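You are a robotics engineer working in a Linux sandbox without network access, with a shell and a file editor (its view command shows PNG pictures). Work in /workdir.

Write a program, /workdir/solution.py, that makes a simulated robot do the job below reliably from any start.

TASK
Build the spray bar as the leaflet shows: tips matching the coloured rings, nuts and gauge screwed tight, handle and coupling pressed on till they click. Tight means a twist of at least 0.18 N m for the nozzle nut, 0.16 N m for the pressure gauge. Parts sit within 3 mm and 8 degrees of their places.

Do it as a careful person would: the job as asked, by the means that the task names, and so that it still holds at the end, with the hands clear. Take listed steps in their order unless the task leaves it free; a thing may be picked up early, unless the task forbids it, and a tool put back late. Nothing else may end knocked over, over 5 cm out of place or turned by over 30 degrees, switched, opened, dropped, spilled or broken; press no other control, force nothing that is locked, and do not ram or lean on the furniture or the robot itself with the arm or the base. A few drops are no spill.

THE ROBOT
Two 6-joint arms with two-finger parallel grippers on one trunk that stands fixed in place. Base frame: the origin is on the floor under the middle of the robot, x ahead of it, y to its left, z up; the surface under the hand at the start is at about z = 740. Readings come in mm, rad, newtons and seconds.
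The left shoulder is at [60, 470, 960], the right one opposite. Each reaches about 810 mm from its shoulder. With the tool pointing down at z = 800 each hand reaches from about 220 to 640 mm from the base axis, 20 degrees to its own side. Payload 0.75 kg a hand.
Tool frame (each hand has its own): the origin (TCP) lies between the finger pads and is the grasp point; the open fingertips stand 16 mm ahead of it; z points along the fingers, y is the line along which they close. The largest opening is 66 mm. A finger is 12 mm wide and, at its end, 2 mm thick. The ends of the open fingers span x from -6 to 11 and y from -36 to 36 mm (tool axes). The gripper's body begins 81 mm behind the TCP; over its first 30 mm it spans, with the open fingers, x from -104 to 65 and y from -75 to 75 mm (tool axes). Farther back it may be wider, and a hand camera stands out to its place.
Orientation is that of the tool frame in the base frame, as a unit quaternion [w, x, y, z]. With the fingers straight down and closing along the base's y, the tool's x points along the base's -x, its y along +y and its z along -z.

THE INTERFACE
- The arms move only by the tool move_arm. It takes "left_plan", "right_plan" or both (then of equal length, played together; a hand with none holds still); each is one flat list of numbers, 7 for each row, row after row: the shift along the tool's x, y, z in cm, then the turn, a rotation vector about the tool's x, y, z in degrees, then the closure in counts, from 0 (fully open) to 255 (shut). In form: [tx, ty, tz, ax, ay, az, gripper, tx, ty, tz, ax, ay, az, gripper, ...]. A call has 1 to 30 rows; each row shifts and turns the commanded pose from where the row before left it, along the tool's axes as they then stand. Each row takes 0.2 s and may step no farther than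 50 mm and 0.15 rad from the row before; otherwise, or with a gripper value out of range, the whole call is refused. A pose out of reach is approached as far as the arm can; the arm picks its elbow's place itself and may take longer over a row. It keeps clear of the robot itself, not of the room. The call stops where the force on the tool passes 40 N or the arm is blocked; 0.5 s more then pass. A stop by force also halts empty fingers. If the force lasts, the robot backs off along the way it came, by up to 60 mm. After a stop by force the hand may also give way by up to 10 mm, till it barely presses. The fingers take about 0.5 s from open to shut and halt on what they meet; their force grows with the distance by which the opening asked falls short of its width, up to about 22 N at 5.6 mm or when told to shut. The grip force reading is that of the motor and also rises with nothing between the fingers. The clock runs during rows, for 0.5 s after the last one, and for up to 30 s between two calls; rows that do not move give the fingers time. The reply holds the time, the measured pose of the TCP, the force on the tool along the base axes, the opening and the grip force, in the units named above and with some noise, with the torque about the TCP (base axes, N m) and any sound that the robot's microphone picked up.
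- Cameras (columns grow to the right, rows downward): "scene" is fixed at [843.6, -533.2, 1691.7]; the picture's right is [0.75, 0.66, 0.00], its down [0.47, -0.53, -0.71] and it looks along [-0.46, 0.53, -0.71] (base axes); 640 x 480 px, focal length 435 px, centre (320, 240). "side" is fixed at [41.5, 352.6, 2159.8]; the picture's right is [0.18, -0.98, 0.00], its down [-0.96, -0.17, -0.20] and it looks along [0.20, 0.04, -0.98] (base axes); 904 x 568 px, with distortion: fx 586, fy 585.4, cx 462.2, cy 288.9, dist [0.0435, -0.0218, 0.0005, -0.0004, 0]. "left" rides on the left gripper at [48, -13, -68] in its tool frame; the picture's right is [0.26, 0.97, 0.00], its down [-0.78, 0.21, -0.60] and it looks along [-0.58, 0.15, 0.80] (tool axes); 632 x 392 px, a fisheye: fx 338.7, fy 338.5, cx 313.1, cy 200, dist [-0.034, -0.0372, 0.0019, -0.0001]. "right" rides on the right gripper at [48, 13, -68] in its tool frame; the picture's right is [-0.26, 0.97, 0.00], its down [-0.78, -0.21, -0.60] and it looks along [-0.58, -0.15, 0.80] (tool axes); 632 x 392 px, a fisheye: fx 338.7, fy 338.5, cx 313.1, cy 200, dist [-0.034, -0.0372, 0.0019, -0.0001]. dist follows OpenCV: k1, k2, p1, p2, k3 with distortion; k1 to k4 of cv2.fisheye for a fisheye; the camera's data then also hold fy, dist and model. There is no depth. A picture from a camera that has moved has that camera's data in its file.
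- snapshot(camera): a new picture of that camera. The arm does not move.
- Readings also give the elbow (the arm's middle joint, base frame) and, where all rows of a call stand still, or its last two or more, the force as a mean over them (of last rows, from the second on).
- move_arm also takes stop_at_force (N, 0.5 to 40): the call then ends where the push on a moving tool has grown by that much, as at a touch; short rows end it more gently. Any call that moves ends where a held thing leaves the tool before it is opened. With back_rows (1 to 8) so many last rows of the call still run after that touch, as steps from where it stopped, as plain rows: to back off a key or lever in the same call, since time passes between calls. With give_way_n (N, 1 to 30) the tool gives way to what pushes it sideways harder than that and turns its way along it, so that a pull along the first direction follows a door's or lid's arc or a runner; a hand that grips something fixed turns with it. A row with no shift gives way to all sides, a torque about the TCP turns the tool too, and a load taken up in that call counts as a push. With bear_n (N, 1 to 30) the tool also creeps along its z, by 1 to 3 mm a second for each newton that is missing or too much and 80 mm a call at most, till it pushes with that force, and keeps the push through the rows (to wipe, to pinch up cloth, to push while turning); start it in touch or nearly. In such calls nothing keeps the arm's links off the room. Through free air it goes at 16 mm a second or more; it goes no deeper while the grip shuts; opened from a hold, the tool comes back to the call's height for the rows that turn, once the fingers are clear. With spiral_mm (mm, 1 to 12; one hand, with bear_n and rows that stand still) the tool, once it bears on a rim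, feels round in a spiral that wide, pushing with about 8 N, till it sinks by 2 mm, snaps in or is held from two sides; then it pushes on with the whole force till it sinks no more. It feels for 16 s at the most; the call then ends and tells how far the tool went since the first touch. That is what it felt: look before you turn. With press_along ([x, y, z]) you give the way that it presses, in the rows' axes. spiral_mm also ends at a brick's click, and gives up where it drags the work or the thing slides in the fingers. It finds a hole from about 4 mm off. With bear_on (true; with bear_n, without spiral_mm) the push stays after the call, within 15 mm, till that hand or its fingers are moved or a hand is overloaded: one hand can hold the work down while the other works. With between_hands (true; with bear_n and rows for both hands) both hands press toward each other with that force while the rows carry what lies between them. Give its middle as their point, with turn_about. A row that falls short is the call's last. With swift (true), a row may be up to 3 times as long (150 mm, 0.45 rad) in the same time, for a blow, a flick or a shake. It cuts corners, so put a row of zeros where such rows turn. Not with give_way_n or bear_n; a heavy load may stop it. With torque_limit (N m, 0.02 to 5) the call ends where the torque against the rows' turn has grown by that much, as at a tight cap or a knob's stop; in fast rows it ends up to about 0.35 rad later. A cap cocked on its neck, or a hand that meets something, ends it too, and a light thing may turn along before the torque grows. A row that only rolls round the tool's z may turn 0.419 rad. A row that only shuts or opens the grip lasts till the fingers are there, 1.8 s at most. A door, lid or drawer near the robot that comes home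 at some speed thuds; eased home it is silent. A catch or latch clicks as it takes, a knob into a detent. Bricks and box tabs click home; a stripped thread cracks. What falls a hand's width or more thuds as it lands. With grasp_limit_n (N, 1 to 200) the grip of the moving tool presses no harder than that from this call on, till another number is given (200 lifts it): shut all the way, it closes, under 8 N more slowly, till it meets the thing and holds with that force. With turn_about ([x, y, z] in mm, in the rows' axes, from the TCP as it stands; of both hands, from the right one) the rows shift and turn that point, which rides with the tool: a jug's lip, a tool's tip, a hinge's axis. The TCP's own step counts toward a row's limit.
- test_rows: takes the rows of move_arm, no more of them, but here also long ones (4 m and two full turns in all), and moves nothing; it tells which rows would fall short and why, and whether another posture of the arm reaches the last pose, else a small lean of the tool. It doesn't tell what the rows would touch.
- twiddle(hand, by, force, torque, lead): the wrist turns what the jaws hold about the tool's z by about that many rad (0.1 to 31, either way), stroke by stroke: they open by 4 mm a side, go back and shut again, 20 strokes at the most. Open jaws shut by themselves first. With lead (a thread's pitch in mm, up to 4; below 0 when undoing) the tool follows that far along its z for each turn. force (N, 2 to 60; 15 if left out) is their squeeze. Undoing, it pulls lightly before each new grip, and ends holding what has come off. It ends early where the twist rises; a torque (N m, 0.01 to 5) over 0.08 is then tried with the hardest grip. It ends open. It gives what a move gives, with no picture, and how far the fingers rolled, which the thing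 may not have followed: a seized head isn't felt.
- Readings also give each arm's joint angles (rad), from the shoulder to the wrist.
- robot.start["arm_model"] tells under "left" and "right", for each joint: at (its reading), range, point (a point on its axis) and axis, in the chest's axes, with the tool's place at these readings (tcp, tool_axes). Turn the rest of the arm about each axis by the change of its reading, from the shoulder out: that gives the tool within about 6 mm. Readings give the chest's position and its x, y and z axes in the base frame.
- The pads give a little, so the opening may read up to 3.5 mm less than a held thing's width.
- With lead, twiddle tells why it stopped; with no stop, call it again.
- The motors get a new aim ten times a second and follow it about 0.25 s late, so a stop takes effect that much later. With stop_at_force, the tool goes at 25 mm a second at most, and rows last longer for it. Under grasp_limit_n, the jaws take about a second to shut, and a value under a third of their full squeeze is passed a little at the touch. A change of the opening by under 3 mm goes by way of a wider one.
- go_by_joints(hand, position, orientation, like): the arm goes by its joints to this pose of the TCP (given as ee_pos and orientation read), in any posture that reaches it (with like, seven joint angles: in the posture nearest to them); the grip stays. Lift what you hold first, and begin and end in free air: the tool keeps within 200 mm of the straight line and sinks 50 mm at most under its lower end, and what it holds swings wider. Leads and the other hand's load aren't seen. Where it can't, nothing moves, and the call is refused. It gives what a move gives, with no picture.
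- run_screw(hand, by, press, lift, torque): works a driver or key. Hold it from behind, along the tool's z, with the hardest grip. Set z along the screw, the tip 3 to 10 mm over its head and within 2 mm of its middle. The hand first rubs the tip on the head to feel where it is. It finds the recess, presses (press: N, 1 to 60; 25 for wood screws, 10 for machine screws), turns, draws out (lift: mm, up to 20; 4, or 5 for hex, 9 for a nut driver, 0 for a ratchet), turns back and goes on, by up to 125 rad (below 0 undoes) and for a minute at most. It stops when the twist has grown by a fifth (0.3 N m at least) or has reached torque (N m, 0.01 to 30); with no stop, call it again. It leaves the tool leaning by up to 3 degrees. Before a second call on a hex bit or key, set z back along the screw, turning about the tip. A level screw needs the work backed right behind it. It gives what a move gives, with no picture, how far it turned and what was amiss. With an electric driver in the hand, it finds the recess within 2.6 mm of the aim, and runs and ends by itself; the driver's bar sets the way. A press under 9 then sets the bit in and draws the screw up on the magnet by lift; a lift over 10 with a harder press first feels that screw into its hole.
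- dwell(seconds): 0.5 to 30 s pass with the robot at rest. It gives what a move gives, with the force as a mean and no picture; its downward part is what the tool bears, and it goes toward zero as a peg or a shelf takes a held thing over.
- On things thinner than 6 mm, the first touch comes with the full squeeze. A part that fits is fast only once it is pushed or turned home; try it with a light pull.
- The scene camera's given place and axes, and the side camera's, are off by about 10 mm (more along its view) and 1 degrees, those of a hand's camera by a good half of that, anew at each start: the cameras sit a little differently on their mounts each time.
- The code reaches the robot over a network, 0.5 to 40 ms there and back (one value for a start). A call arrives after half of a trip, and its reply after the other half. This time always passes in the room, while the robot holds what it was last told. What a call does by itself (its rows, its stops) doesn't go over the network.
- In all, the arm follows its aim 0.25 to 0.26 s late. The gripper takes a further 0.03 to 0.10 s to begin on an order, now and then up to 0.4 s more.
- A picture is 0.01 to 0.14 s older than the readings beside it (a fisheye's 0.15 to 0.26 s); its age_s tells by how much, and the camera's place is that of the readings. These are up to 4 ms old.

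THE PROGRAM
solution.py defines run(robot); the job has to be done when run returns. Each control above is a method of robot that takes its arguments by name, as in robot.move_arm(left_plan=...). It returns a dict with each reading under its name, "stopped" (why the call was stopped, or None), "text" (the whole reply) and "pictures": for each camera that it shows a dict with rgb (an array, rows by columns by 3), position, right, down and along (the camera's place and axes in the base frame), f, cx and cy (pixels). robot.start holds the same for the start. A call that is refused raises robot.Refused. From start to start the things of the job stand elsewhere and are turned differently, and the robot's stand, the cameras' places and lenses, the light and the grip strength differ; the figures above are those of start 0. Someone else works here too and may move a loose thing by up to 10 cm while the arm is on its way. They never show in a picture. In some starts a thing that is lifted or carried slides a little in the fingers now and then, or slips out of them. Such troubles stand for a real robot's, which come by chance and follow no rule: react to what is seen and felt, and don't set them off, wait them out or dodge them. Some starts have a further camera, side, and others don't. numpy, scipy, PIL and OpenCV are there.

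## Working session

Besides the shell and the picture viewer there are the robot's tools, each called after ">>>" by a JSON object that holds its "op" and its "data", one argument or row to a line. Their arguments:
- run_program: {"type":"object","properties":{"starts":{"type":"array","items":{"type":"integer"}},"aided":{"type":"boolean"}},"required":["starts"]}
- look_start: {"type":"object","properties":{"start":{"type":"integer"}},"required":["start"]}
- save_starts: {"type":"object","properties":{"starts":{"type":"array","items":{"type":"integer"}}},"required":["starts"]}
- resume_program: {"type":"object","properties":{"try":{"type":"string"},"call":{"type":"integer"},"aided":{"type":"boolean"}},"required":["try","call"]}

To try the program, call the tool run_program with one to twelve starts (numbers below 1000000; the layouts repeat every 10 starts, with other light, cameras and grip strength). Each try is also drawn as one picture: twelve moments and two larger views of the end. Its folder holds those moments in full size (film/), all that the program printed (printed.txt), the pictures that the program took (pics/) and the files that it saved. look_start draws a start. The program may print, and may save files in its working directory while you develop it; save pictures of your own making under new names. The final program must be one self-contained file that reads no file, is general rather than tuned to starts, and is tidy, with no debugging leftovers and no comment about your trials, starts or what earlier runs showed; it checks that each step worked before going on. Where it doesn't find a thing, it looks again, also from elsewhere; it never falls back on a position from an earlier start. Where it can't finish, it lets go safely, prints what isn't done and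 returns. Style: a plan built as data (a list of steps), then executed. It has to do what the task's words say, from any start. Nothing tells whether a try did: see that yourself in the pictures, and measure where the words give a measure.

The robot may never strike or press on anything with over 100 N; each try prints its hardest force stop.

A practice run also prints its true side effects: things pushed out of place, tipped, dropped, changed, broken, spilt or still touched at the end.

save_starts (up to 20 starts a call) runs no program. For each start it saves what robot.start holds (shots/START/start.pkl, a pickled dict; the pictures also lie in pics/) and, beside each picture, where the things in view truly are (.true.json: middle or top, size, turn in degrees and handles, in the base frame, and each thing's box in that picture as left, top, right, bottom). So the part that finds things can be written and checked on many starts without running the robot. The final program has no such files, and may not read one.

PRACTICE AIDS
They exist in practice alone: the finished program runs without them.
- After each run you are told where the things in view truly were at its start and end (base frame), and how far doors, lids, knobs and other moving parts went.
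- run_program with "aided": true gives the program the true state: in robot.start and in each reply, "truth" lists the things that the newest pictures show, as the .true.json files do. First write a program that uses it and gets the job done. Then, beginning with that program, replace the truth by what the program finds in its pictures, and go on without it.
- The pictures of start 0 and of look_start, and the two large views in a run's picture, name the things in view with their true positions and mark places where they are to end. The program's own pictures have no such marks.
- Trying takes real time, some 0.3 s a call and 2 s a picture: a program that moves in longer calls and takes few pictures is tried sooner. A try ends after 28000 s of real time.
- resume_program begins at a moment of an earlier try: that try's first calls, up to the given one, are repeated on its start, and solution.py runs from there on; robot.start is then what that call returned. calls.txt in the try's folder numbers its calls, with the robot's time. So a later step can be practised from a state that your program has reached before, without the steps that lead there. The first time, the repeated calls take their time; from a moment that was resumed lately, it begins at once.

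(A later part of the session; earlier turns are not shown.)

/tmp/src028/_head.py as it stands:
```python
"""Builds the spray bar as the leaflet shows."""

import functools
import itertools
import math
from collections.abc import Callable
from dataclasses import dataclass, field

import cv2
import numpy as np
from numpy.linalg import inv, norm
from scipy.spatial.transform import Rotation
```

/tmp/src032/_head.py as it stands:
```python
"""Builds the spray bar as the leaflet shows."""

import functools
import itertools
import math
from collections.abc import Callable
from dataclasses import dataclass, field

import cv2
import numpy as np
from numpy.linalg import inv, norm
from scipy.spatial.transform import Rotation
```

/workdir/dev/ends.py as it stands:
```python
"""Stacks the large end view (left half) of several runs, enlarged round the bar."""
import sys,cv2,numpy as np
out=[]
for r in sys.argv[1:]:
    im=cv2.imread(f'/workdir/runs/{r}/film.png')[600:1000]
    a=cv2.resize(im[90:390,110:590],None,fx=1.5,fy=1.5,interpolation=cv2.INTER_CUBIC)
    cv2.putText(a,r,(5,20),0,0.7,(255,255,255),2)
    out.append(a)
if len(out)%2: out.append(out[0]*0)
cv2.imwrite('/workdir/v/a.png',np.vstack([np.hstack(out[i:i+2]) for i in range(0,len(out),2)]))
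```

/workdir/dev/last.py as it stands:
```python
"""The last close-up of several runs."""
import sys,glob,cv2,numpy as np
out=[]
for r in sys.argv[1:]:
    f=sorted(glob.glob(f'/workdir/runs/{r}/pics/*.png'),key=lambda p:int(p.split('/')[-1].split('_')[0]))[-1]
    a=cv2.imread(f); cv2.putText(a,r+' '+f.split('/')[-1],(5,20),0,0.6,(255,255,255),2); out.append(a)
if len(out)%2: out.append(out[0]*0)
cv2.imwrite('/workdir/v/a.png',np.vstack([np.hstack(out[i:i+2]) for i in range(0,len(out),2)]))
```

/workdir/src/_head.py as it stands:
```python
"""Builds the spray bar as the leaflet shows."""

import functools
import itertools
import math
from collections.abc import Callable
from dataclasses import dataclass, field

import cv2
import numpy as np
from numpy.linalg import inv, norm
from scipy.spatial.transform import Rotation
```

View /workdir/v/a.png

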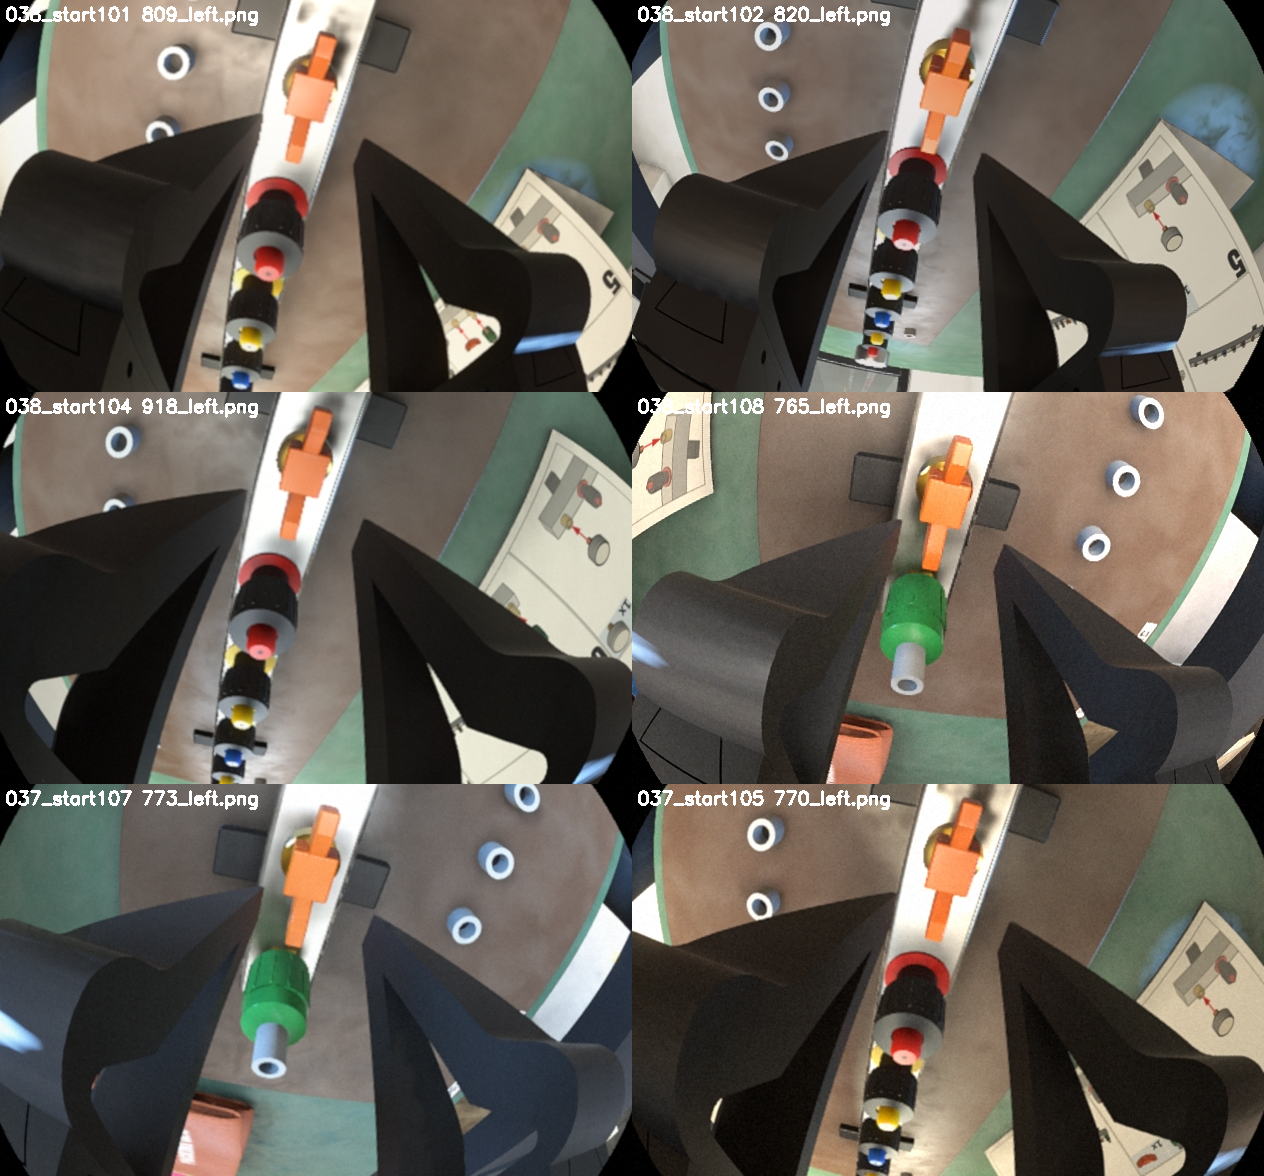

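```bash
cd /workdir && head -5 runs/038_start101/calls.txt; cat runs/038_start101/printed.txt; python - <<'E'
import numpy as np,glob,json
for r in ['038_start101']:
    rows=[l.split() for l in open(f'runs/{r}/calls.txt')]
    t=[float(x[1]) for x in rows]
    s=''
    for i,x in enumerate(rows):
        d=t[i]-(t[i-1] if i else 0)
        s+= f'\n{x[0]}@{t[i]:.0f} SNAP ' if x[3]=='snapshot' else f'{d:.1f} '
    print(s)
E
ls runs/038_start101/pics | wc -l; cat runs/038_start101/pics/809_left.json | head -c 600
```

```text
1 2.0 s move_arm
2 2.0 s snapshot
3 5.5 s move_arm
4 5.6 s snapshot
5 8.9 s move_arm
the spray bar is built
2.0 
2@2 SNAP 3.5 
4@6 SNAP 3.3 
6@9 SNAP 4.4 2.5 
9@16 SNAP 3.6 
11@19 SNAP 3.3 
13@23 SNAP 15.6 
15@38 SNAP 4.2 
17@43 SNAP 5.1 2.0 
20@50 SNAP 3.2 
22@53 SNAP 3.6 
24@56 SNAP 3.5 1.8 
27@62 SNAP 5.5 
29@67 SNAP 4.7 
31@72 SNAP 6.1 1.7 1.5 1.5 1.4 2.7 1.2 1.1 2.5 
41@92 SNAP 4.8 
43@96 SNAP 2.3 1.6 1.5 1.3 1.7 1.3 1.5 3.3 
52@111 SNAP 2.8 
54@114 SNAP 3.9 1.3 1.5 1.1 1.4 1.5 6.6 3.1 
63@134 SNAP 2.3 1.3 1.5 1.5 1.8 0.7 1.5 2.9 
72@148 SNAP 1.7 1.3 1.5 1.6 1.7 1.1 1.3 1.9 
81@160 SNAP 4.9 2.0 
84@167 SNAP 2.2 1.3 1.5 1.4 1.9 1.2 1.5 3.6 
93@181 SNAP 3.1 
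95@184 SNAP 2.0 1.3 1.5 1.4 1.3 1.1 1.3 1.6 3.5 3.1 
106@203 SNAP 1.9 1.3 1.6 1.5 1.8 1.2 1.5 2.7 
115@216 SNAP 1.5 1.3 1.6 1.5 1.7 1.1 1.4 1.9 
124@228 SNAP 3.8 3.7 
127@236 SNAP 3.0 1.3 1.6 1.5 1.7 1.3 1.5 5.1 
136@253 SNAP 1.6 1.3 1.5 1.3 1.5 1.5 1.5 1.7 1.1 1.4 1.9 
148@269 SNAP 4.6 
150@274 SNAP 3.4 1.3 1.5 1.4 1.7 1.2 1.5 4.1 
159@290 SNAP 1.6 1.5 1.7 1.3 1.5 1.5 1.3 1.7 1.2 1.3 1.9 
171@306 SNAP 3.2 
173@309 SNAP 2.1 1.3 1.4 1.5 1.7 1.2 1.6 2.7 
182@323 SNAP 1.5 1.5 1.6 1.5 1.7 1.3 1.2 1.3 1.9 
192@336 SNAP 3.8 3.0 
195@343 SNAP 2.2 1.3 1.5 1.5 2.0 0.7 1.5 2.9 
204@357 SNAP 1.6 1.5 1.5 1.6 1.1 1.3 1.9 
212@367 SNAP 3.7 
214@371 SNAP 2.0 1.3 1.5 1.3 1.8 1.2 1.5 2.9 
223@384 SNAP 1.6 1.5 1.5 1.6 1.1 1.3 1.9 
231@395 SNAP 3.8 
233@399 SNAP 1.7 1.3 1.5 1.4 1.9 0.7 1.5 2.9 
242@412 SNAP 1.6 1.5 1.5 1.6 1.1 1.3 1.9 
250@422 SNAP 4.4 
252@426 SNAP 1.9 1.3 1.5 1.5 1.8 0.7 1.5 3.1 
261@440 SNAP 1.5 1.5 1.5 1.4 1.3 1.5 1.5 1.2 1.3 1.9 
272@454 SNAP 4.0 3.3 
275@462 SNAP 1.9 1.3 1.3 1.6 1.7 0.7 1.5 3.2 
284@475 SNAP 1.5 1.3 1.5 1.6 1.1 1.1 1.9 
292@485 SNAP 4.7 3.2 
295@493 SNAP 2.5 1.3 1.4 1.5 1.7 1.2 1.6 3.0 
304@507 SNAP 1.6 1.5 1.6 1.5 1.1 1.3 1.9 
312@518 SNAP 5.3 
314@523 SNAP 1.5 1.5 1.5 0.9 6.4 1.1 1.3 4.1 1.0 6.3 1.1 1.3 4.2 1.4 1.7 1.6 1.5 1.5 1.5 1.7 1.5 1.1 1.3 1.6 6.3 2.3 
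341@580 SNAP 2.7 1.3 1.5 1.7 1.8 0.7 1.5 3.2 
350@594 SNAP 3.0 
352@598 SNAP 2.2 1.3 1.7 1.1 1.4 1.5 4.3 3.0 
361@614 SNAP 2.5 1.3 1.6 1.5 1.7 1.3 1.5 2.9 
370@628 SNAP 1.6 1.5 1.5 1.5 9.2 1.1 1.3 1.9 
379@648 SNAP 5.3 
381@653 SNAP 1.5 1.3 1.6 1.0 6.3 1.1 1.3 4.2 0.9 6.3 1.1 1.4 4.1 0.9 1.5 1.6 1.5 1.5 1.5 1.6 1.5 1.1 1.1 1.5 4.3 3.4 
408@708 SNAP 2.0 1.5 1.5 1.5 1.7 1.3 1.5 5.1 
417@724 SNAP 1.5 1.6 1.5 1.5 5.3 1.1 1.6 1.9 
426@740 SNAP 4.1 3.7 
429@748 SNAP 1.4 1.5 1.6 0.9 4.8 1.1 1.4 4.3 0.9 4.7 1.1 1.4 4.3 1.4 4.7 1.2 1.3 4.3 0.9 4.9 1.2 1.3 4.3 0.9 2.9 1.6 1.5 1.5 1.3 1.4 1.1 1.3 4.3 0.9 1.4 1.1 1.3 1.5 3.7 2.7 
470@834 SNAP 2.1 1.3 1.5 1.6 1.9 0.7 1.7 3.2 
479@848 SNAP 1.6 1.5 1.5 1.5 1.2 1.3 1.9 
487@858 SNAP 4.1 3.5 
490@866 SNAP 1.5 1.3 1.5 0.9 3.8 1.1 1.1 3.6 1.0 3.7 1.1 1.3 3.5 1.0 3.7 1.1 1.3 3.6 0.9 3.7 1.2 1.3 3.5 1.4 3.8 1.1 1.1 3.5 1.5 3.8 1.1 1.4 3.5 1.4 1.7 1.5 1.6 1.5 1.5 1.5 1.2 1.1 1.3 1.5 3.2 2.9 
537@956 SNAP 2.0 1.5 1.3 1.5 1.7 1.3 1.5 2.7 
546@970 SNAP 1.6 1.4 1.5 1.5 1.1 1.4 1.9 
554@980 SNAP 4.1 
556@984 SNAP 1.5 1.5 1.5 1.4 4.2 1.1 1.3 3.7 1.0 4.2 1.1 1.3 3.8 0.9 4.1 1.1 1.4 3.9 0.9 4.1 1.1 1.4 3.9 0.9 4.1 1.2 1.3 3.9 1.0 2.4 1.5 1.5 1.6 1.5 1.1 1.1 1.4 3.9 1.4 1.5 1.4 1.1 1.3 1.5 3.1 2.5 
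603@1077 SNAP 2.0 1.3 1.5 1.5 1.8 0.7 1.5 2.7 
612@1090 SNAP 1.6 1.5 1.5 1.5 1.2 1.3 1.9 
620@1100 SNAP 5.7 
622@1106 SNAP 1.5 1.5 1.6 1.5 6.4 1.1 1.3 4.1 1.6 6.3 1.1 1.3 4.3 1.3 2.9 1.5 1.6 1.5 1.5 1.5 1.6 1.5 1.5 1.6 1.5 1.5 1.5 1.6 1.5 1.5 1.3 1.2 1.5 4.1 1.5 1.5 1.6 1.5 1.5 1.6 1.5 1.5 1.5 1.5 1.4 1.1 1.3 1.5 3.7 
672@1199 SNAP 1.3 1.4 1.5 1.3 1.7 0.8 1.5 2.7 
681@1211 SNAP 2.6 
683@1214 SNAP 1.6 1.4 1.5 1.2 1.3 1.5 3.7 3.1 
692@1229 SNAP 1.6 1.3 1.7 1.5 2.0 1.2 1.5 2.9 
701@1243 SNAP 1.6 1.3 1.6 1.3 1.7 1.5 1.2 1.3 1.9 
711@1256 SNAP 3.8 2.7 
714@1263 SNAP 1.6 1.3 1.5 1.5 1.8 0.7 1.5 3.7 
723@1276 SNAP 1.7 1.3 1.5 1.1 1.4 1.5 3.2 2.9 
732@1291 SNAP 1.7 1.3 1.5 1.5 1.8 0.7 1.5 2.9 
741@1304 SNAP 1.5 1.6 1.5 1.3 1.4 1.1 1.3 1.9 
750@1316 SNAP 2.5 2.9 
186
{"position": [475.2, 175.6, 946.4], "right": [0.9041, 0.4133, -0.1088], "down": [0.3961, -0.7148, 0.5763], "along": [0.1604, -0.5642, -0.8099], "f": 338.7, "cx": 313.1, "cy": 200.0, "fy": 338.5, "dist": [-0.034, -0.0372, 0.0019, -0.0001], "model": "fisheye", "age_s": 0.218}
```

>>> {"op": "run_program", "data": {
  "starts": [100,103,106,109],
  "aided": false
}}

```text
start 100: the program ran to its end; ended at 1204 s after 696 calls; force stops 0; side effects: none; picture: runs/039_start100/film.png
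truly, at the start (base frame, mm): nozzle strainer middle [283.0, -54.0, 764.0], turned 147.0 degrees; red spray tip middle [304.0, -131.0, 759.0], turned 51.0 degrees; nozzle strainer middle [382.0, 194.0, 764.0], turned -36.0 degrees; yellow spray tip middle [574.0, -7.0, 759.0], turned 126.0 degrees; nozzle strainer middle [304.0, 0.0, 764.0], turned -163.0 degrees; blue spray tip middle [574.0, -271.0, 759.0], turned 57.0 degrees; nozzle strainer middle [542.0, 161.0, 764.0], turned -89.0 degrees; yellow spray tip middle [562.0, -218.0, 759.0], turned 41.0 degrees; nozzle strainer middle [292.0, 83.0, 764.0], turned -167.0 degrees; red spray tip middle [387.0, -360.0, 759.0], turned 129.0 degrees; nozzle nut middle [358.0, 342.0, 760.0], turned -151.0 degrees; nozzle nut middle [517.0, 264.0, 760.0], turned 13.0 degrees; nozzle nut middle [649.0, 256.0, 752.0], turned -41.0 degrees; nozzle nut middle [274.0, 265.0, 760.0], turned -24.0 degrees; nozzle nut middle [639.0, 164.0, 752.0], turned 27.0 degrees; pressure gauge middle [317.0, -405.0, 771.0], turned 141.0 degrees
truly, at the end (base frame, mm): nozzle strainer middle [471.0, -224.0, 818.0], turned 119.0 degrees; red spray tip middle [471.0, 55.0, 840.0], turned 73.0 degrees; yellow spray tip middle [471.0, -14.0, 840.0], turned 131.0 degrees; nozzle strainer middle [470.0, -155.0, 818.0], turned 175.0 degrees; blue spray tip middle [471.0, -84.0, 840.0], turned 80.0 degrees; nozzle strainer middle [470.0, 55.0, 818.0], turned -123.0 degrees; yellow spray tip middle [470.0, -154.0, 840.0], turned 53.0 degrees; nozzle strainer middle [471.0, -85.0, 818.0], turned 167.0 degrees; red spray tip middle [471.0, -225.0, 840.0], turned 135.0 degrees; nozzle nut middle [470.0, -225.0, 829.0], turned 137.0 degrees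; nozzle nut middle [470.0, -155.0, 829.0], turned -45.0 degrees; nozzle nut middle [470.0, -15.0, 829.0], turned -91.0 degrees; nozzle nut middle [470.0, 55.0, 829.0], turned -47.0 degrees; nozzle nut middle [470.0, -85.0, 829.0], turned -11.0 degrees; pressure gauge middle [470.0, -300.0, 825.0], turned -173.0 degrees; hose coupling middle [471.0, 190.0, 835.0], turned 168.0 degrees
the spray bar is built

start 103: the program ran to its end; ended at 1327 s after 746 calls; force stops 0; side effects: none; picture: runs/039_start103/film.png
truly, at the start (base frame, mm): nozzle strainer middle [596.0, 367.0, 756.0], turned 8.0 degrees; red spray tip middle [311.0, -224.0, 759.0], turned 112.0 degrees; nozzle strainer middle [284.0, 162.0, 764.0], turned 113.0 degrees; yellow spray tip middle [283.0, -60.0, 759.0], turned -13.0 degrees; nozzle strainer middle [301.0, 304.0, 764.0], turned 56.0 degrees; blue spray tip middle [325.0, -406.0, 759.0], turned -108.0 degrees; nozzle strainer middle [631.0, 203.0, 756.0], turned -55.0 degrees; yellow spray tip middle [409.0, -361.0, 759.0], turned -105.0 degrees; nozzle strainer middle [518.0, 283.0, 764.0], turned 73.0 degrees; red spray tip middle [567.0, -379.0, 759.0], turned 52.0 degrees; nozzle nut middle [557.0, 121.0, 760.0], turned -160.0 degrees; nozzle nut middle [450.0, 300.0, 760.0], turned 126.0 degrees; nozzle nut middle [601.0, 313.0, 757.0], turned -99.0 degrees; nozzle nut middle [419.0, 379.0, 760.0], turned -156.0 degrees; nozzle nut middle [364.0, 375.0, 760.0], turned 24.0 degrees; pressure gauge middle [278.0, -305.0, 771.0], turned 117.0 degrees
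truly, at the end (base frame, mm): red spray tip middle [471.0, 54.0, 840.0], turned -21.0 degrees; nozzle strainer middle [470.0, -226.0, 818.0], turned 77.0 degrees; yellow spray tip middle [472.0, -155.0, 840.0], turned -40.0 degrees; nozzle strainer middle [471.0, -155.0, 818.0], turned 6.0 degrees; blue spray tip middle [471.0, -85.0, 840.0], turned -75.0 degrees; nozzle strainer middle [472.0, 54.0, 818.0], turned -82.0 degrees; yellow spray tip middle [472.0, -16.0, 840.0], turned -102.0 degrees; nozzle strainer middle [470.0, -85.0, 818.0], turned 148.0 degrees; red spray tip middle [470.0, -226.0, 840.0], turned 68.0 degrees; nozzle nut middle [471.0, 55.0, 829.0], turned 157.0 degrees; nozzle nut middle [471.0, -15.0, 829.0], turned -133.0 degrees; nozzle nut middle [471.0, -85.0, 829.0], turned -158.0 degrees; nozzle nut middle [471.0, -225.0, 829.0], turned 93.0 degrees; nozzle nut middle [471.0, -155.0, 829.0], turned -33.0 degrees; pressure gauge middle [471.0, -300.0, 825.0], turned 128.0 degrees; hose coupling middle [471.0, 190.0, 835.0], turned -60.0 degrees
the spray bar is built

start 106: the program ran to its end; ended at 1207 s after 689 calls; force stops 0; side effects: none; picture: runs/039_start106/film.png
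truly, at the start (base frame, mm): nozzle strainer middle [353.0, -34.0, 764.0], turned 77.0 degrees; red spray tip middle [626.0, -296.0, 751.0], turned 138.0 degrees; nozzle strainer middle [632.0, 377.0, 756.0], turned -153.0 degrees; yellow spray tip middle [568.0, -177.0, 759.0], turned -140.0 degrees; nozzle strainer middle [642.0, 216.0, 756.0], turned -10.0 degrees; blue spray tip middle [503.0, -473.0, 759.0], turned -15.0 degrees; nozzle strainer middle [581.0, 123.0, 764.0], turned -167.0 degrees; yellow spray tip middle [334.0, -294.0, 759.0], turned -70.0 degrees; nozzle strainer middle [277.0, 223.0, 764.0], turned -62.0 degrees; red spray tip middle [438.0, -503.0, 759.0], turned 44.0 degrees; nozzle nut middle [556.0, -39.0, 760.0], turned 69.0 degrees; nozzle nut middle [503.0, 270.0, 760.0], turned 63.0 degrees; nozzle nut middle [647.0, 289.0, 752.0], turned -47.0 degrees; nozzle nut middle [259.0, 150.0, 760.0], turned -168.0 degrees; nozzle nut middle [457.0, 332.0, 760.0], turned -9.0 degrees; pressure gauge middle [566.0, -415.0, 771.0], turned 2.0 degrees
truly, at the end (base frame, mm): nozzle strainer middle [470.0, -225.0, 818.0], turned 53.0 degrees; red spray tip middle [470.0, 54.0, 840.0], turned 173.0 degrees; nozzle strainer middle [470.0, 54.0, 818.0], turned -163.0 degrees; yellow spray tip middle [469.0, -155.0, 840.0], turned -140.0 degrees; nozzle strainer middle [470.0, -15.0, 818.0], turned -25.0 degrees; blue spray tip middle [470.0, -85.0, 840.0], turned 24.0 degrees; nozzle strainer middle [470.0, -86.0, 818.0], turned -171.0 degrees; yellow spray tip middle [470.0, -15.0, 840.0], turned -24.0 degrees; nozzle strainer middle [469.0, -155.0, 818.0], turned -112.0 degrees; red spray tip middle [470.0, -225.0, 840.0], turned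 83.0 degrees; nozzle nut middle [470.0, -225.0, 829.0], turned 69.0 degrees; nozzle nut middle [470.0, -85.0, 829.0], turned 116.0 degrees; nozzle nut middle [470.0, 55.0, 829.0], turned -96.0 degrees; nozzle nut middle [470.0, -155.0, 829.0], turned 145.0 degrees; nozzle nut middle [470.0, -15.0, 829.0], turned 134.0 degrees; pressure gauge middle [470.0, -300.0, 825.0], turned 58.0 degrees
lay out the parts: the fingers did not close on the nut as they should
the spray bar is built

start 109: the program ran to its end; ended at 1268 s after 728 calls; force stops 0; side effects: none; picture: runs/039_start109/film.png
truly, at the start (base frame, mm): nozzle strainer middle [660.0, 222.0, 756.0], turned 113.0 degrees; red spray tip middle [290.0, -79.0, 759.0], turned -30.0 degrees; nozzle strainer middle [279.0, 1.0, 764.0], turned -116.0 degrees; yellow spray tip middle [371.0, -79.0, 759.0], turned -69.0 degrees; nozzle strainer middle [287.0, 219.0, 764.0], turned 147.0 degrees; blue spray tip middle [517.0, -372.0, 759.0], turned -169.0 degrees; nozzle strainer middle [512.0, 344.0, 764.0], turned 134.0 degrees; yellow spray tip middle [508.0, -507.0, 759.0], turned 109.0 degrees; nozzle strainer middle [360.0, -33.0, 764.0], turned 57.0 degrees; red spray tip middle [338.0, -494.0, 759.0], turned 85.0 degrees; nozzle nut middle [444.0, 263.0, 760.0], turned -97.0 degrees; nozzle nut middle [555.0, 218.0, 760.0], turned -40.0 degrees; nozzle nut middle [351.0, 381.0, 760.0], turned -133.0 degrees; nozzle nut middle [441.0, 372.0, 760.0], turned -99.0 degrees; nozzle nut middle [293.0, 315.0, 760.0], turned -25.0 degrees; pressure gauge middle [600.0, -431.0, 763.0], turned -12.0 degrees
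truly, at the end (base frame, mm): red spray tip middle [470.0, -225.0, 840.0], turned -56.0 degrees; nozzle strainer middle [470.0, -225.0, 818.0], turned -147.0 degrees; yellow spray tip middle [471.0, -14.0, 840.0], turned -68.0 degrees; nozzle strainer middle [471.0, 55.0, 818.0], turned -7.0 degrees; blue spray tip middle [471.0, -85.0, 840.0], turned -137.0 degrees; nozzle strainer middle [470.0, -85.0, 818.0], turned -149.0 degrees; yellow spray tip middle [471.0, -155.0, 840.0], turned 154.0 degrees; nozzle strainer middle [471.0, -155.0, 818.0], turned 45.0 degrees; red spray tip middle [471.0, 56.0, 840.0], turned 5.0 degrees; nozzle nut middle [471.0, 55.0, 829.0], turned -119.0 degrees; nozzle nut middle [471.0, -15.0, 829.0], turned -23.0 degrees; nozzle nut middle [471.0, -155.0, 829.0], turned 149.0 degrees; nozzle nut middle [471.0, -225.0, 829.0], turned 168.0 degrees; nozzle nut middle [471.0, -85.0, 829.0], turned 57.0 degrees; pressure gauge middle [471.0, -300.0, 825.0], turned 50.0 degrees; hose coupling middle [471.0, 190.0, 835.0], turned 63.0 degrees
put a strainer in nozzle 4: the strainer is not as it was seen before
put a strainer in nozzle 5: the strainer is not as it was seen before
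the spray bar is built
```

```bash
cd /workdir && cp solution.py dev/final_v1.py && python dev/last.py 039_start100 039_start103 039_start106 039_start109 && cp v/a.png v/b.png && python dev/ends.py 039_start100 039_start103 039_start106 039_start109
```

```text
(no output)
```

View /workdir/v/a.png

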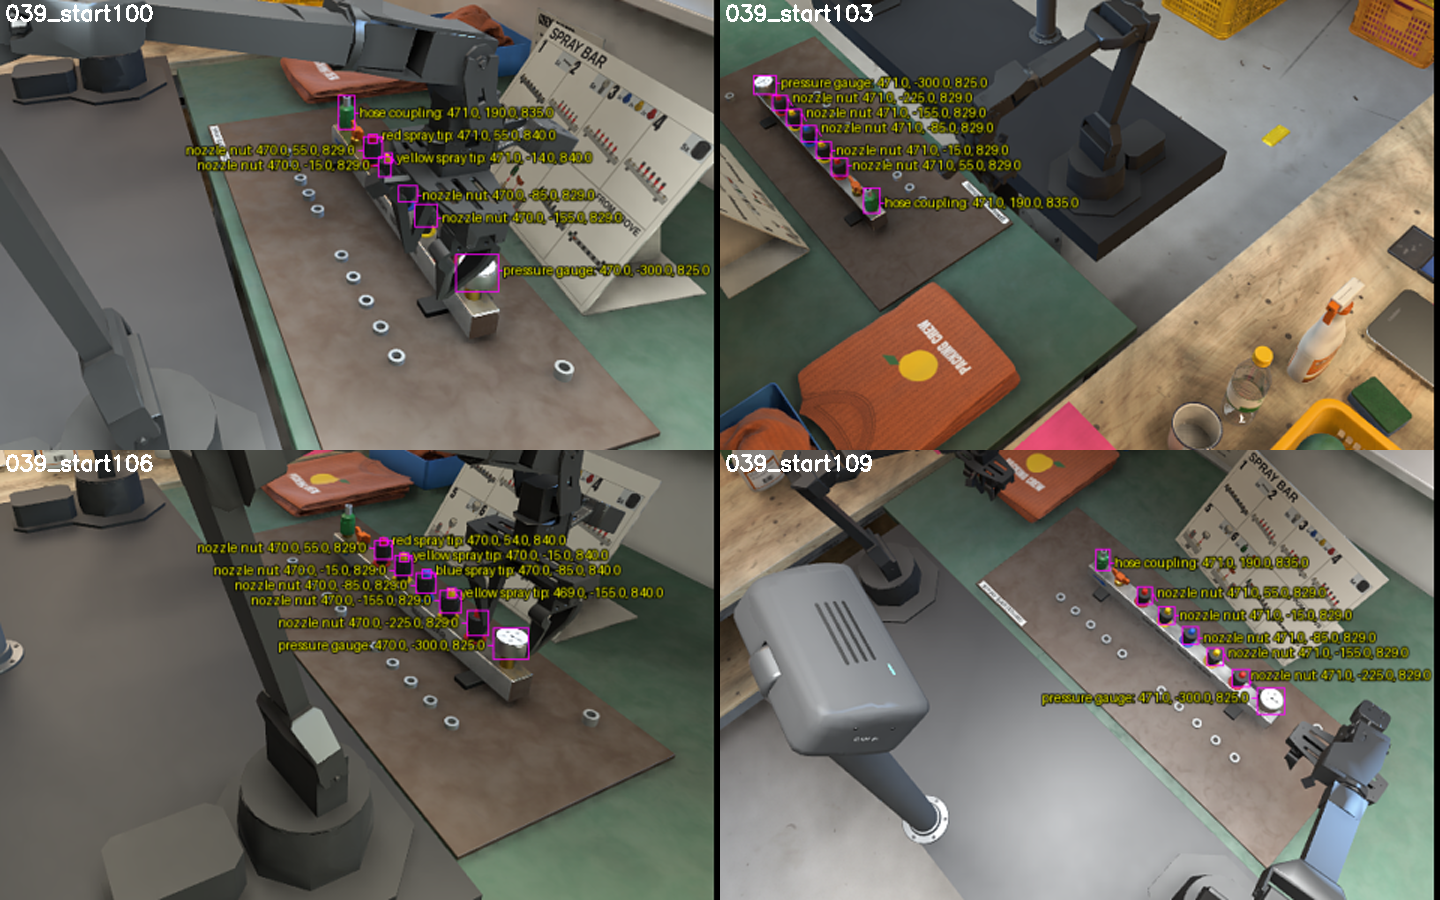

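View /workdir/v/b.png

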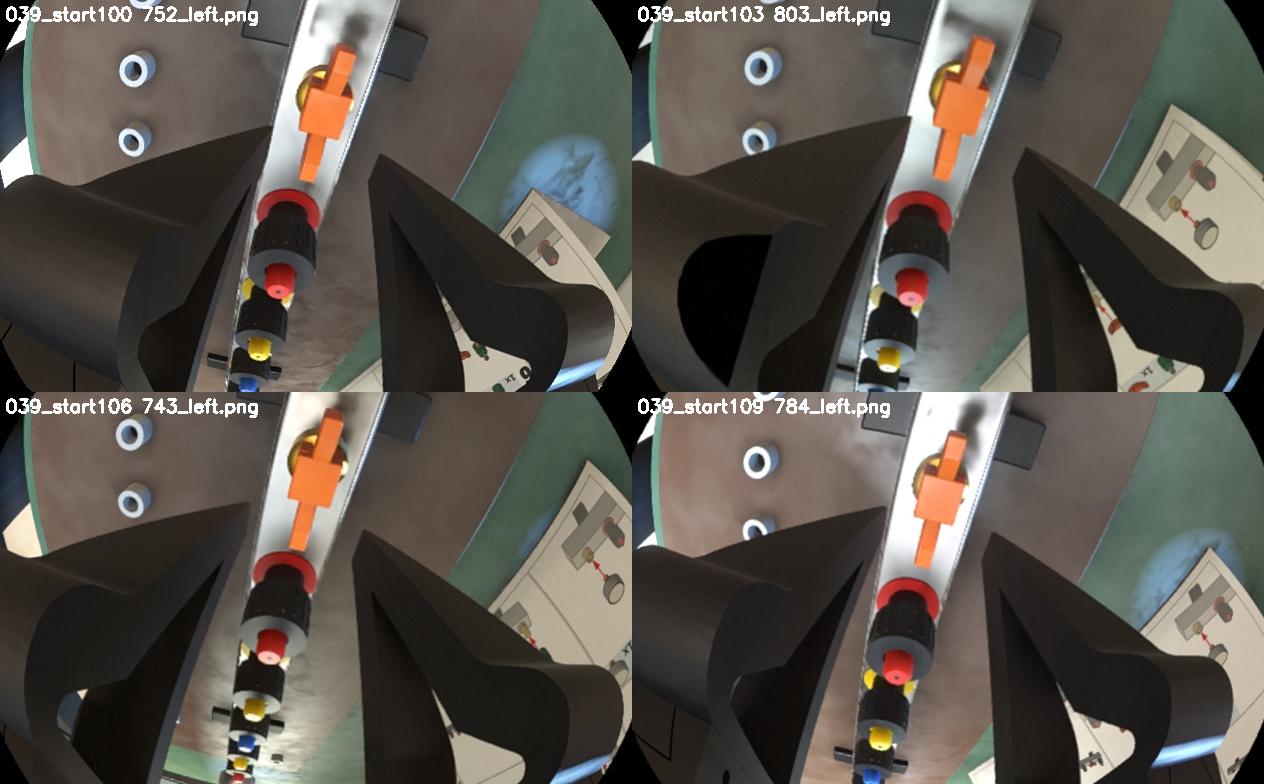

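```bash
cd /workdir && cat dev/stub.py && cat dev/lib.py && cat > solution.py <<'E'
def run(robot):
    print(robot.start["stopped"])
    print(robot.start["text"][:900])
E
```

```text
import sys; sys.path.insert(0,'/workdir/dev')
import harness
def run(robot): harness.main(robot)
"""Development only: loads the source files into one namespace."""
import glob as _g
for _f in ['/workdir/src/_head.py']+sorted(_g.glob('/workdir/src/[a-z]_*.py')):
    exec(compile(open(_f).read(),_f,'exec'),globals())
np.set_printoptions(precision=2,suppress=True,linewidth=200)
```

>>> {"op": "resume_program", "data": {
  "try": "038_start101",
  "call": 374
}}

```text
start 101: the program ran to its end; ended at 634 s after 0 calls; force stops 0; side effects: bar cap1 is still touched; picture: runs/040_start101/film.png
truly, at the start (base frame, mm): nozzle strainer middle [398.0, 362.0, 764.0], turned 109.0 degrees; red spray tip middle [616.0, 7.0, 759.0], turned 15.0 degrees; nozzle strainer middle [399.0, 459.0, 756.0], turned 32.0 degrees; yellow spray tip middle [353.0, -351.0, 759.0], turned -123.0 degrees; nozzle strainer middle [438.0, 7.0, 764.0], turned 101.0 degrees; blue spray tip middle [318.0, -190.0, 759.0], turned -80.0 degrees; nozzle strainer middle [342.0, 270.0, 764.0], turned -167.0 degrees; yellow spray tip middle [423.0, -35.0, 759.0], turned -20.0 degrees; nozzle strainer middle [596.0, 213.0, 764.0], turned -70.0 degrees; red spray tip middle [392.0, -97.0, 759.0], turned -23.0 degrees; nozzle nut middle [675.0, 178.0, 752.0], turned 45.0 degrees; nozzle nut middle [432.0, 302.0, 760.0], turned -144.0 degrees; nozzle nut middle [357.0, 95.0, 760.0], turned -19.0 degrees; nozzle nut middle [695.0, 256.0, 752.0], turned 89.0 degrees; nozzle nut middle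 [523.0, 378.0, 760.0], turned -177.0 degrees; pressure gauge middle [589.0, -481.0, 771.0], turned 81.0 degrees
truly, at the end (base frame, mm): nozzle strainer middle [503.0, -83.0, 818.0], turned -51.0 degrees; red spray tip middle [516.0, -222.0, 840.0], turned -96.0 degrees; nozzle strainer middle [510.0, -153.0, 818.0], turned -52.0 degrees; yellow spray tip middle [511.0, -152.0, 840.0], turned -117.0 degrees; nozzle strainer middle [516.0, -222.0, 818.0], turned 87.0 degrees; blue spray tip middle [503.0, -82.0, 840.0], turned -115.0 degrees; nozzle strainer middle [497.0, -14.0, 818.0], turned 74.0 degrees; yellow spray tip middle [497.0, -14.0, 840.0], turned 36.0 degrees; nozzle strainer middle [491.0, 57.0, 818.0], turned -94.0 degrees; red spray tip middle [491.0, 57.0, 840.0], turned -10.0 degrees; nozzle nut middle [675.0, 178.0, 752.0], turned 45.0 degrees; nozzle nut middle [511.0, -151.0, 837.0], turned -167.0 degrees; nozzle nut middle [517.0, -222.0, 829.0], turned -66.0 degrees; nozzle nut middle [695.0, 256.0, 752.0], turned 89.0 degrees; nozzle nut middle [523.0, 378.0, 760.0], turned -177.0 degrees; pressure gauge middle [589.0, -481.0, 771.0], turned 81.0 degrees
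None
time: 634.4
left_ee_pos: [330.9, 428.6, 988.4]
left_orientation: [0.004, -0.002, 1.0, -0.006]
left_force: [-0.1, -0.5, 0.9]
left_torque: [0.03, 0.1, 0.0]
left_width: 45.2
left_gripper_force: 0.1
left_joint angles: [0.143, -0.253, 0.0, 2.084, 0.012, 1.304, 0.141]
left_elbow: [43.0, 472.1, 1265.0]
right_ee_pos: [512.4, -142.3, 844.7]
right_orientation: [0.01, -0.519, 0.854, -0.039]
right_force: [-15.2, -12.0, 6.2]
right_torque: [-0.02, -0.2, 0.0]
right_width: 29.1
right_gripper_force: 31.5
right_joint angles: [0.654, 0.848, 0.0, 0.958, -0.082, 1.325, -0.421]
right_elbow: [270.1, -309.0, 1114.2]
right joints allow a turn about the tool's z of: [3.491, -2.618]
chest position: [-0.1, -0.0, 960.0]
chest axes: [[1.0, 0.0, 0.0001], [0.0, 1.0, 0.0], [-0.0001, 0.0, 1.0]]
```

```bash
cd /workdir && cmp dev/final_v1.py runs/039_start100/solution.py && echo "final copy intact" && wc -l solution.py && sed -n '373,377p;420,424p' runs/038_start101/calls.txt
```

```text
final copy intact
3 solution.py
373 632.9 s move_arm
374 634.4 s move_arm
375 643.6 s move_arm
376 644.7 s move_arm
377 646.0 s move_arm
420 729.0 s move_arm
421 730.5 s move_arm
422 735.8 s move_arm
423 736.9 s move_arm
424 738.5 s move_arm
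```

>>> {"op": "resume_program", "data": {
  "try": "038_start101",
  "call": 375
}}

```text
start 101: the program ran to its end; ended at 644 s after 0 calls; force stops 0; side effects: bar cap1 is still touched; picture: runs/041_start101/film.png
truly, at the start (base frame, mm): nozzle strainer middle [398.0, 362.0, 764.0], turned 109.0 degrees; red spray tip middle [616.0, 7.0, 759.0], turned 15.0 degrees; nozzle strainer middle [399.0, 459.0, 756.0], turned 32.0 degrees; yellow spray tip middle [353.0, -351.0, 759.0], turned -123.0 degrees; nozzle strainer middle [438.0, 7.0, 764.0], turned 101.0 degrees; blue spray tip middle [318.0, -190.0, 759.0], turned -80.0 degrees; nozzle strainer middle [342.0, 270.0, 764.0], turned -167.0 degrees; yellow spray tip middle [423.0, -35.0, 759.0], turned -20.0 degrees; nozzle strainer middle [596.0, 213.0, 764.0], turned -70.0 degrees; red spray tip middle [392.0, -97.0, 759.0], turned -23.0 degrees; nozzle nut middle [675.0, 178.0, 752.0], turned 45.0 degrees; nozzle nut middle [432.0, 302.0, 760.0], turned -144.0 degrees; nozzle nut middle [357.0, 95.0, 760.0], turned -19.0 degrees; nozzle nut middle [695.0, 256.0, 752.0], turned 89.0 degrees; nozzle nut middle [523.0, 378.0, 760.0], turned -177.0 degrees; pressure gauge middle [589.0, -481.0, 771.0], turned 81.0 degrees
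truly, at the end (base frame, mm): red spray tip middle [516.0, -222.0, 840.0], turned -96.0 degrees; yellow spray tip middle [511.0, -152.0, 840.0], turned -117.0 degrees; blue spray tip middle [504.0, -82.0, 840.0], turned -115.0 degrees; nozzle strainer middle [497.0, -13.0, 818.0], turned 74.0 degrees; yellow spray tip middle [497.0, -14.0, 840.0], turned 36.0 degrees; red spray tip middle [491.0, 57.0, 840.0], turned -10.0 degrees; nozzle nut middle [675.0, 178.0, 752.0], turned 45.0 degrees; nozzle nut middle [510.0, -152.0, 833.0], turned -167.0 degrees; nozzle nut middle [517.0, -222.0, 829.0], turned -66.0 degrees; nozzle nut middle [695.0, 256.0, 752.0], turned 89.0 degrees; nozzle nut middle [523.0, 378.0, 760.0], turned -177.0 degrees; pressure gauge middle [589.0, -481.0, 771.0], turned 81.0 degrees; hose coupling middle [334.0, -252.0, 777.0], turned 116.0 degrees; valve handle middle [636.0, -384.0, 759.0], turned 69.0 degrees; spray bar middle [502.0, -58.0, 788.0], turned -85.0 degrees; spray bar board middle [460.0, -60.0, 751.0], turned -90.0 degrees
stopped in row 3 (right hand): it sank and bears again, or is held from two sides; the commanded pose is now the measured one
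time: 643.6
left_ee_pos: [331.0, 428.8, 988.5]
left_orientation: [0.004, -0.002, 1.0, -0.006]
left_force: [1.0, 0.0, 1.6]
left_mean force: [0.51, -0.22, -0.1]
left_torque: [-0.04, 0.1, 0.02]
left_width: 45.2
left_gripper_force: 0.0
left_joint angles: [0.143, -0.253, 0.0, 2.084, 0.012, 1.304, 0.141]
left_elbow: [42.9, 471.9, 1265.1]
right_ee_pos: [512.8, -143.7, 839.3]
right_orientation: [-0.003, -0.519, 0.854, -0.037]
right_force: [-1.7, -1.3, 2.2]
right_mean force: [-4.31, -3.66, 8.43]
right_torque: [0.32, -0.22, 0.02]
right_width: 29.2
right_gripper_force: 31.6
right_joint angles: [0.651, 0.876, 0.0, 0.923, -0.075, 1.358, -0.426]
right_elbow: [273.9, -307.1, 1105.8]
right joints allow a turn about the tool's z of: [3.491, -2.618]
the right tool went since the first touch: [0.1, -0.9, -4.9]
chest position: [-0.1, -0.0, 960.0]
chest axes: [[1.0, 0.0, 0.0002], [0.0, 1.0, 0.0], [-0.0002, 0
```

>>> {"op": "resume_program", "data": {
  "try": "038_start101",
  "call": 422
}}

```text
start 101: the program ran to its end; ended at 736 s after 0 calls; force stops 1, the hardest at 40 N; side effects: bar cap4 is still touched; picture: runs/042_start101/film.png
truly, at the start (base frame, mm): nozzle strainer middle [398.0, 362.0, 764.0], turned 109.0 degrees; red spray tip middle [616.0, 7.0, 759.0], turned 15.0 degrees; nozzle strainer middle [399.0, 459.0, 756.0], turned 32.0 degrees; yellow spray tip middle [353.0, -351.0, 759.0], turned -123.0 degrees; nozzle strainer middle [438.0, 7.0, 764.0], turned 101.0 degrees; blue spray tip middle [318.0, -190.0, 759.0], turned -80.0 degrees; nozzle strainer middle [342.0, 270.0, 764.0], turned -167.0 degrees; yellow spray tip middle [423.0, -35.0, 759.0], turned -20.0 degrees; nozzle strainer middle [596.0, 213.0, 764.0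], turned -70.0 degrees; red spray tip middle [392.0, -97.0, 759.0], turned -23.0 degrees; nozzle nut middle [675.0, 178.0, 752.0], turned 45.0 degrees; nozzle nut middle [432.0, 302.0, 760.0], turned -144.0 degrees; nozzle nut middle [357.0, 95.0, 760.0], turned -19.0 degrees; nozzle nut middle [695.0, 256.0, 752.0], turned 89.0 degrees; nozzle nut middle [523.0, 378.0, 760.0], turned -177.0 degrees; pressure gauge middle [589.0, -481.0, 771.0], turned 81.0 degrees
truly, at the end (base frame, mm): red spray tip middle [516.0, -222.0, 840.0], turned -96.0 degrees; yellow spray tip middle [511.0, -152.0, 840.0], turned -118.0 degrees; blue spray tip middle [504.0, -83.0, 840.0], turned -113.0 degrees; nozzle strainer middle [497.0, -14.0, 818.0], turned 74.0 degrees; yellow spray tip middle [497.0, -14.0, 840.0], turned 36.0 degrees; nozzle strainer middle [491.0, 57.0, 818.0], turned -94.0 degrees; red spray tip middle [491.0, 57.0, 840.0], turned -10.0 degrees; nozzle nut middle [675.0, 178.0, 752.0], turned 45.0 degrees; nozzle nut middle [511.0, -153.0, 829.0], turned -179.0 degrees; nozzle nut middle [517.0, -222.0, 829.0], turned -66.0 degrees; nozzle nut middle [695.0, 256.0, 752.0], turned 89.0 degrees; nozzle nut middle [504.0, -83.0, 833.0], turned 20.0 degrees; pressure gauge middle [589.0, -481.0, 771.0], turned 81.0 degrees; hose coupling middle [334.0, -252.0, 777.0], turned 116.0 degrees; valve handle middle [636.0, -384.0, 759.0], turned 69.0 degrees; spray bar middle [502.0, -58.0, 788.0], turned -85.0 degrees
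stopped in row 3 (left hand): the force on the tool passed its limit at 40 N (the readings are from after the stop); the commanded pose is now the measured one
time: 735.8
left_ee_pos: [511.3, -67.3, 848.7]
left_orientation: [0.262, 0.429, 0.839, -0.209]
left_force: [1.4, -1.2, 4.7]
left_mean force: [-9.06, 9.91, 8.15]
left_torque: [-0.13, -0.3, 0.13]
left_width: 29.6
left_gripper_force: 31.0
left_joint angles: [0.813, 1.028, 0.0, 0.745, 0.312, 0.738, -0.297]
left_elbow: [257.9, 260.9, 1064.1]
right_ee_pos: [333.1, -427.9, 993.1]
right_orientation: [0.005, 0.002, 1.0, 0.001]
right_force: [-0.4, -0.3, 0.1]
right_mean force: [-0.19, 0.06, -0.13]
right_torque: [0.01, 0.05, 0.02]
right_width: 45.5
right_gripper_force: 0.0
right_joint angles: [0.154, -0.251, 0.0, 2.066, 0.0, 1.316, 0.157]
right_elbow: [42.9, -473.1, 1264.8]
left joints allow a turn about the tool's z of: [2.618, -3.316]
the left tool went since the first touch: [-0.8, -0.6, -4.5]
chest position: [-0.3, 0.2, 960.0]
chest axes: [[1.0, 0.0, 0.0003], [0.0, 1.0, -0.0003], [-0.0003, 0.000
```

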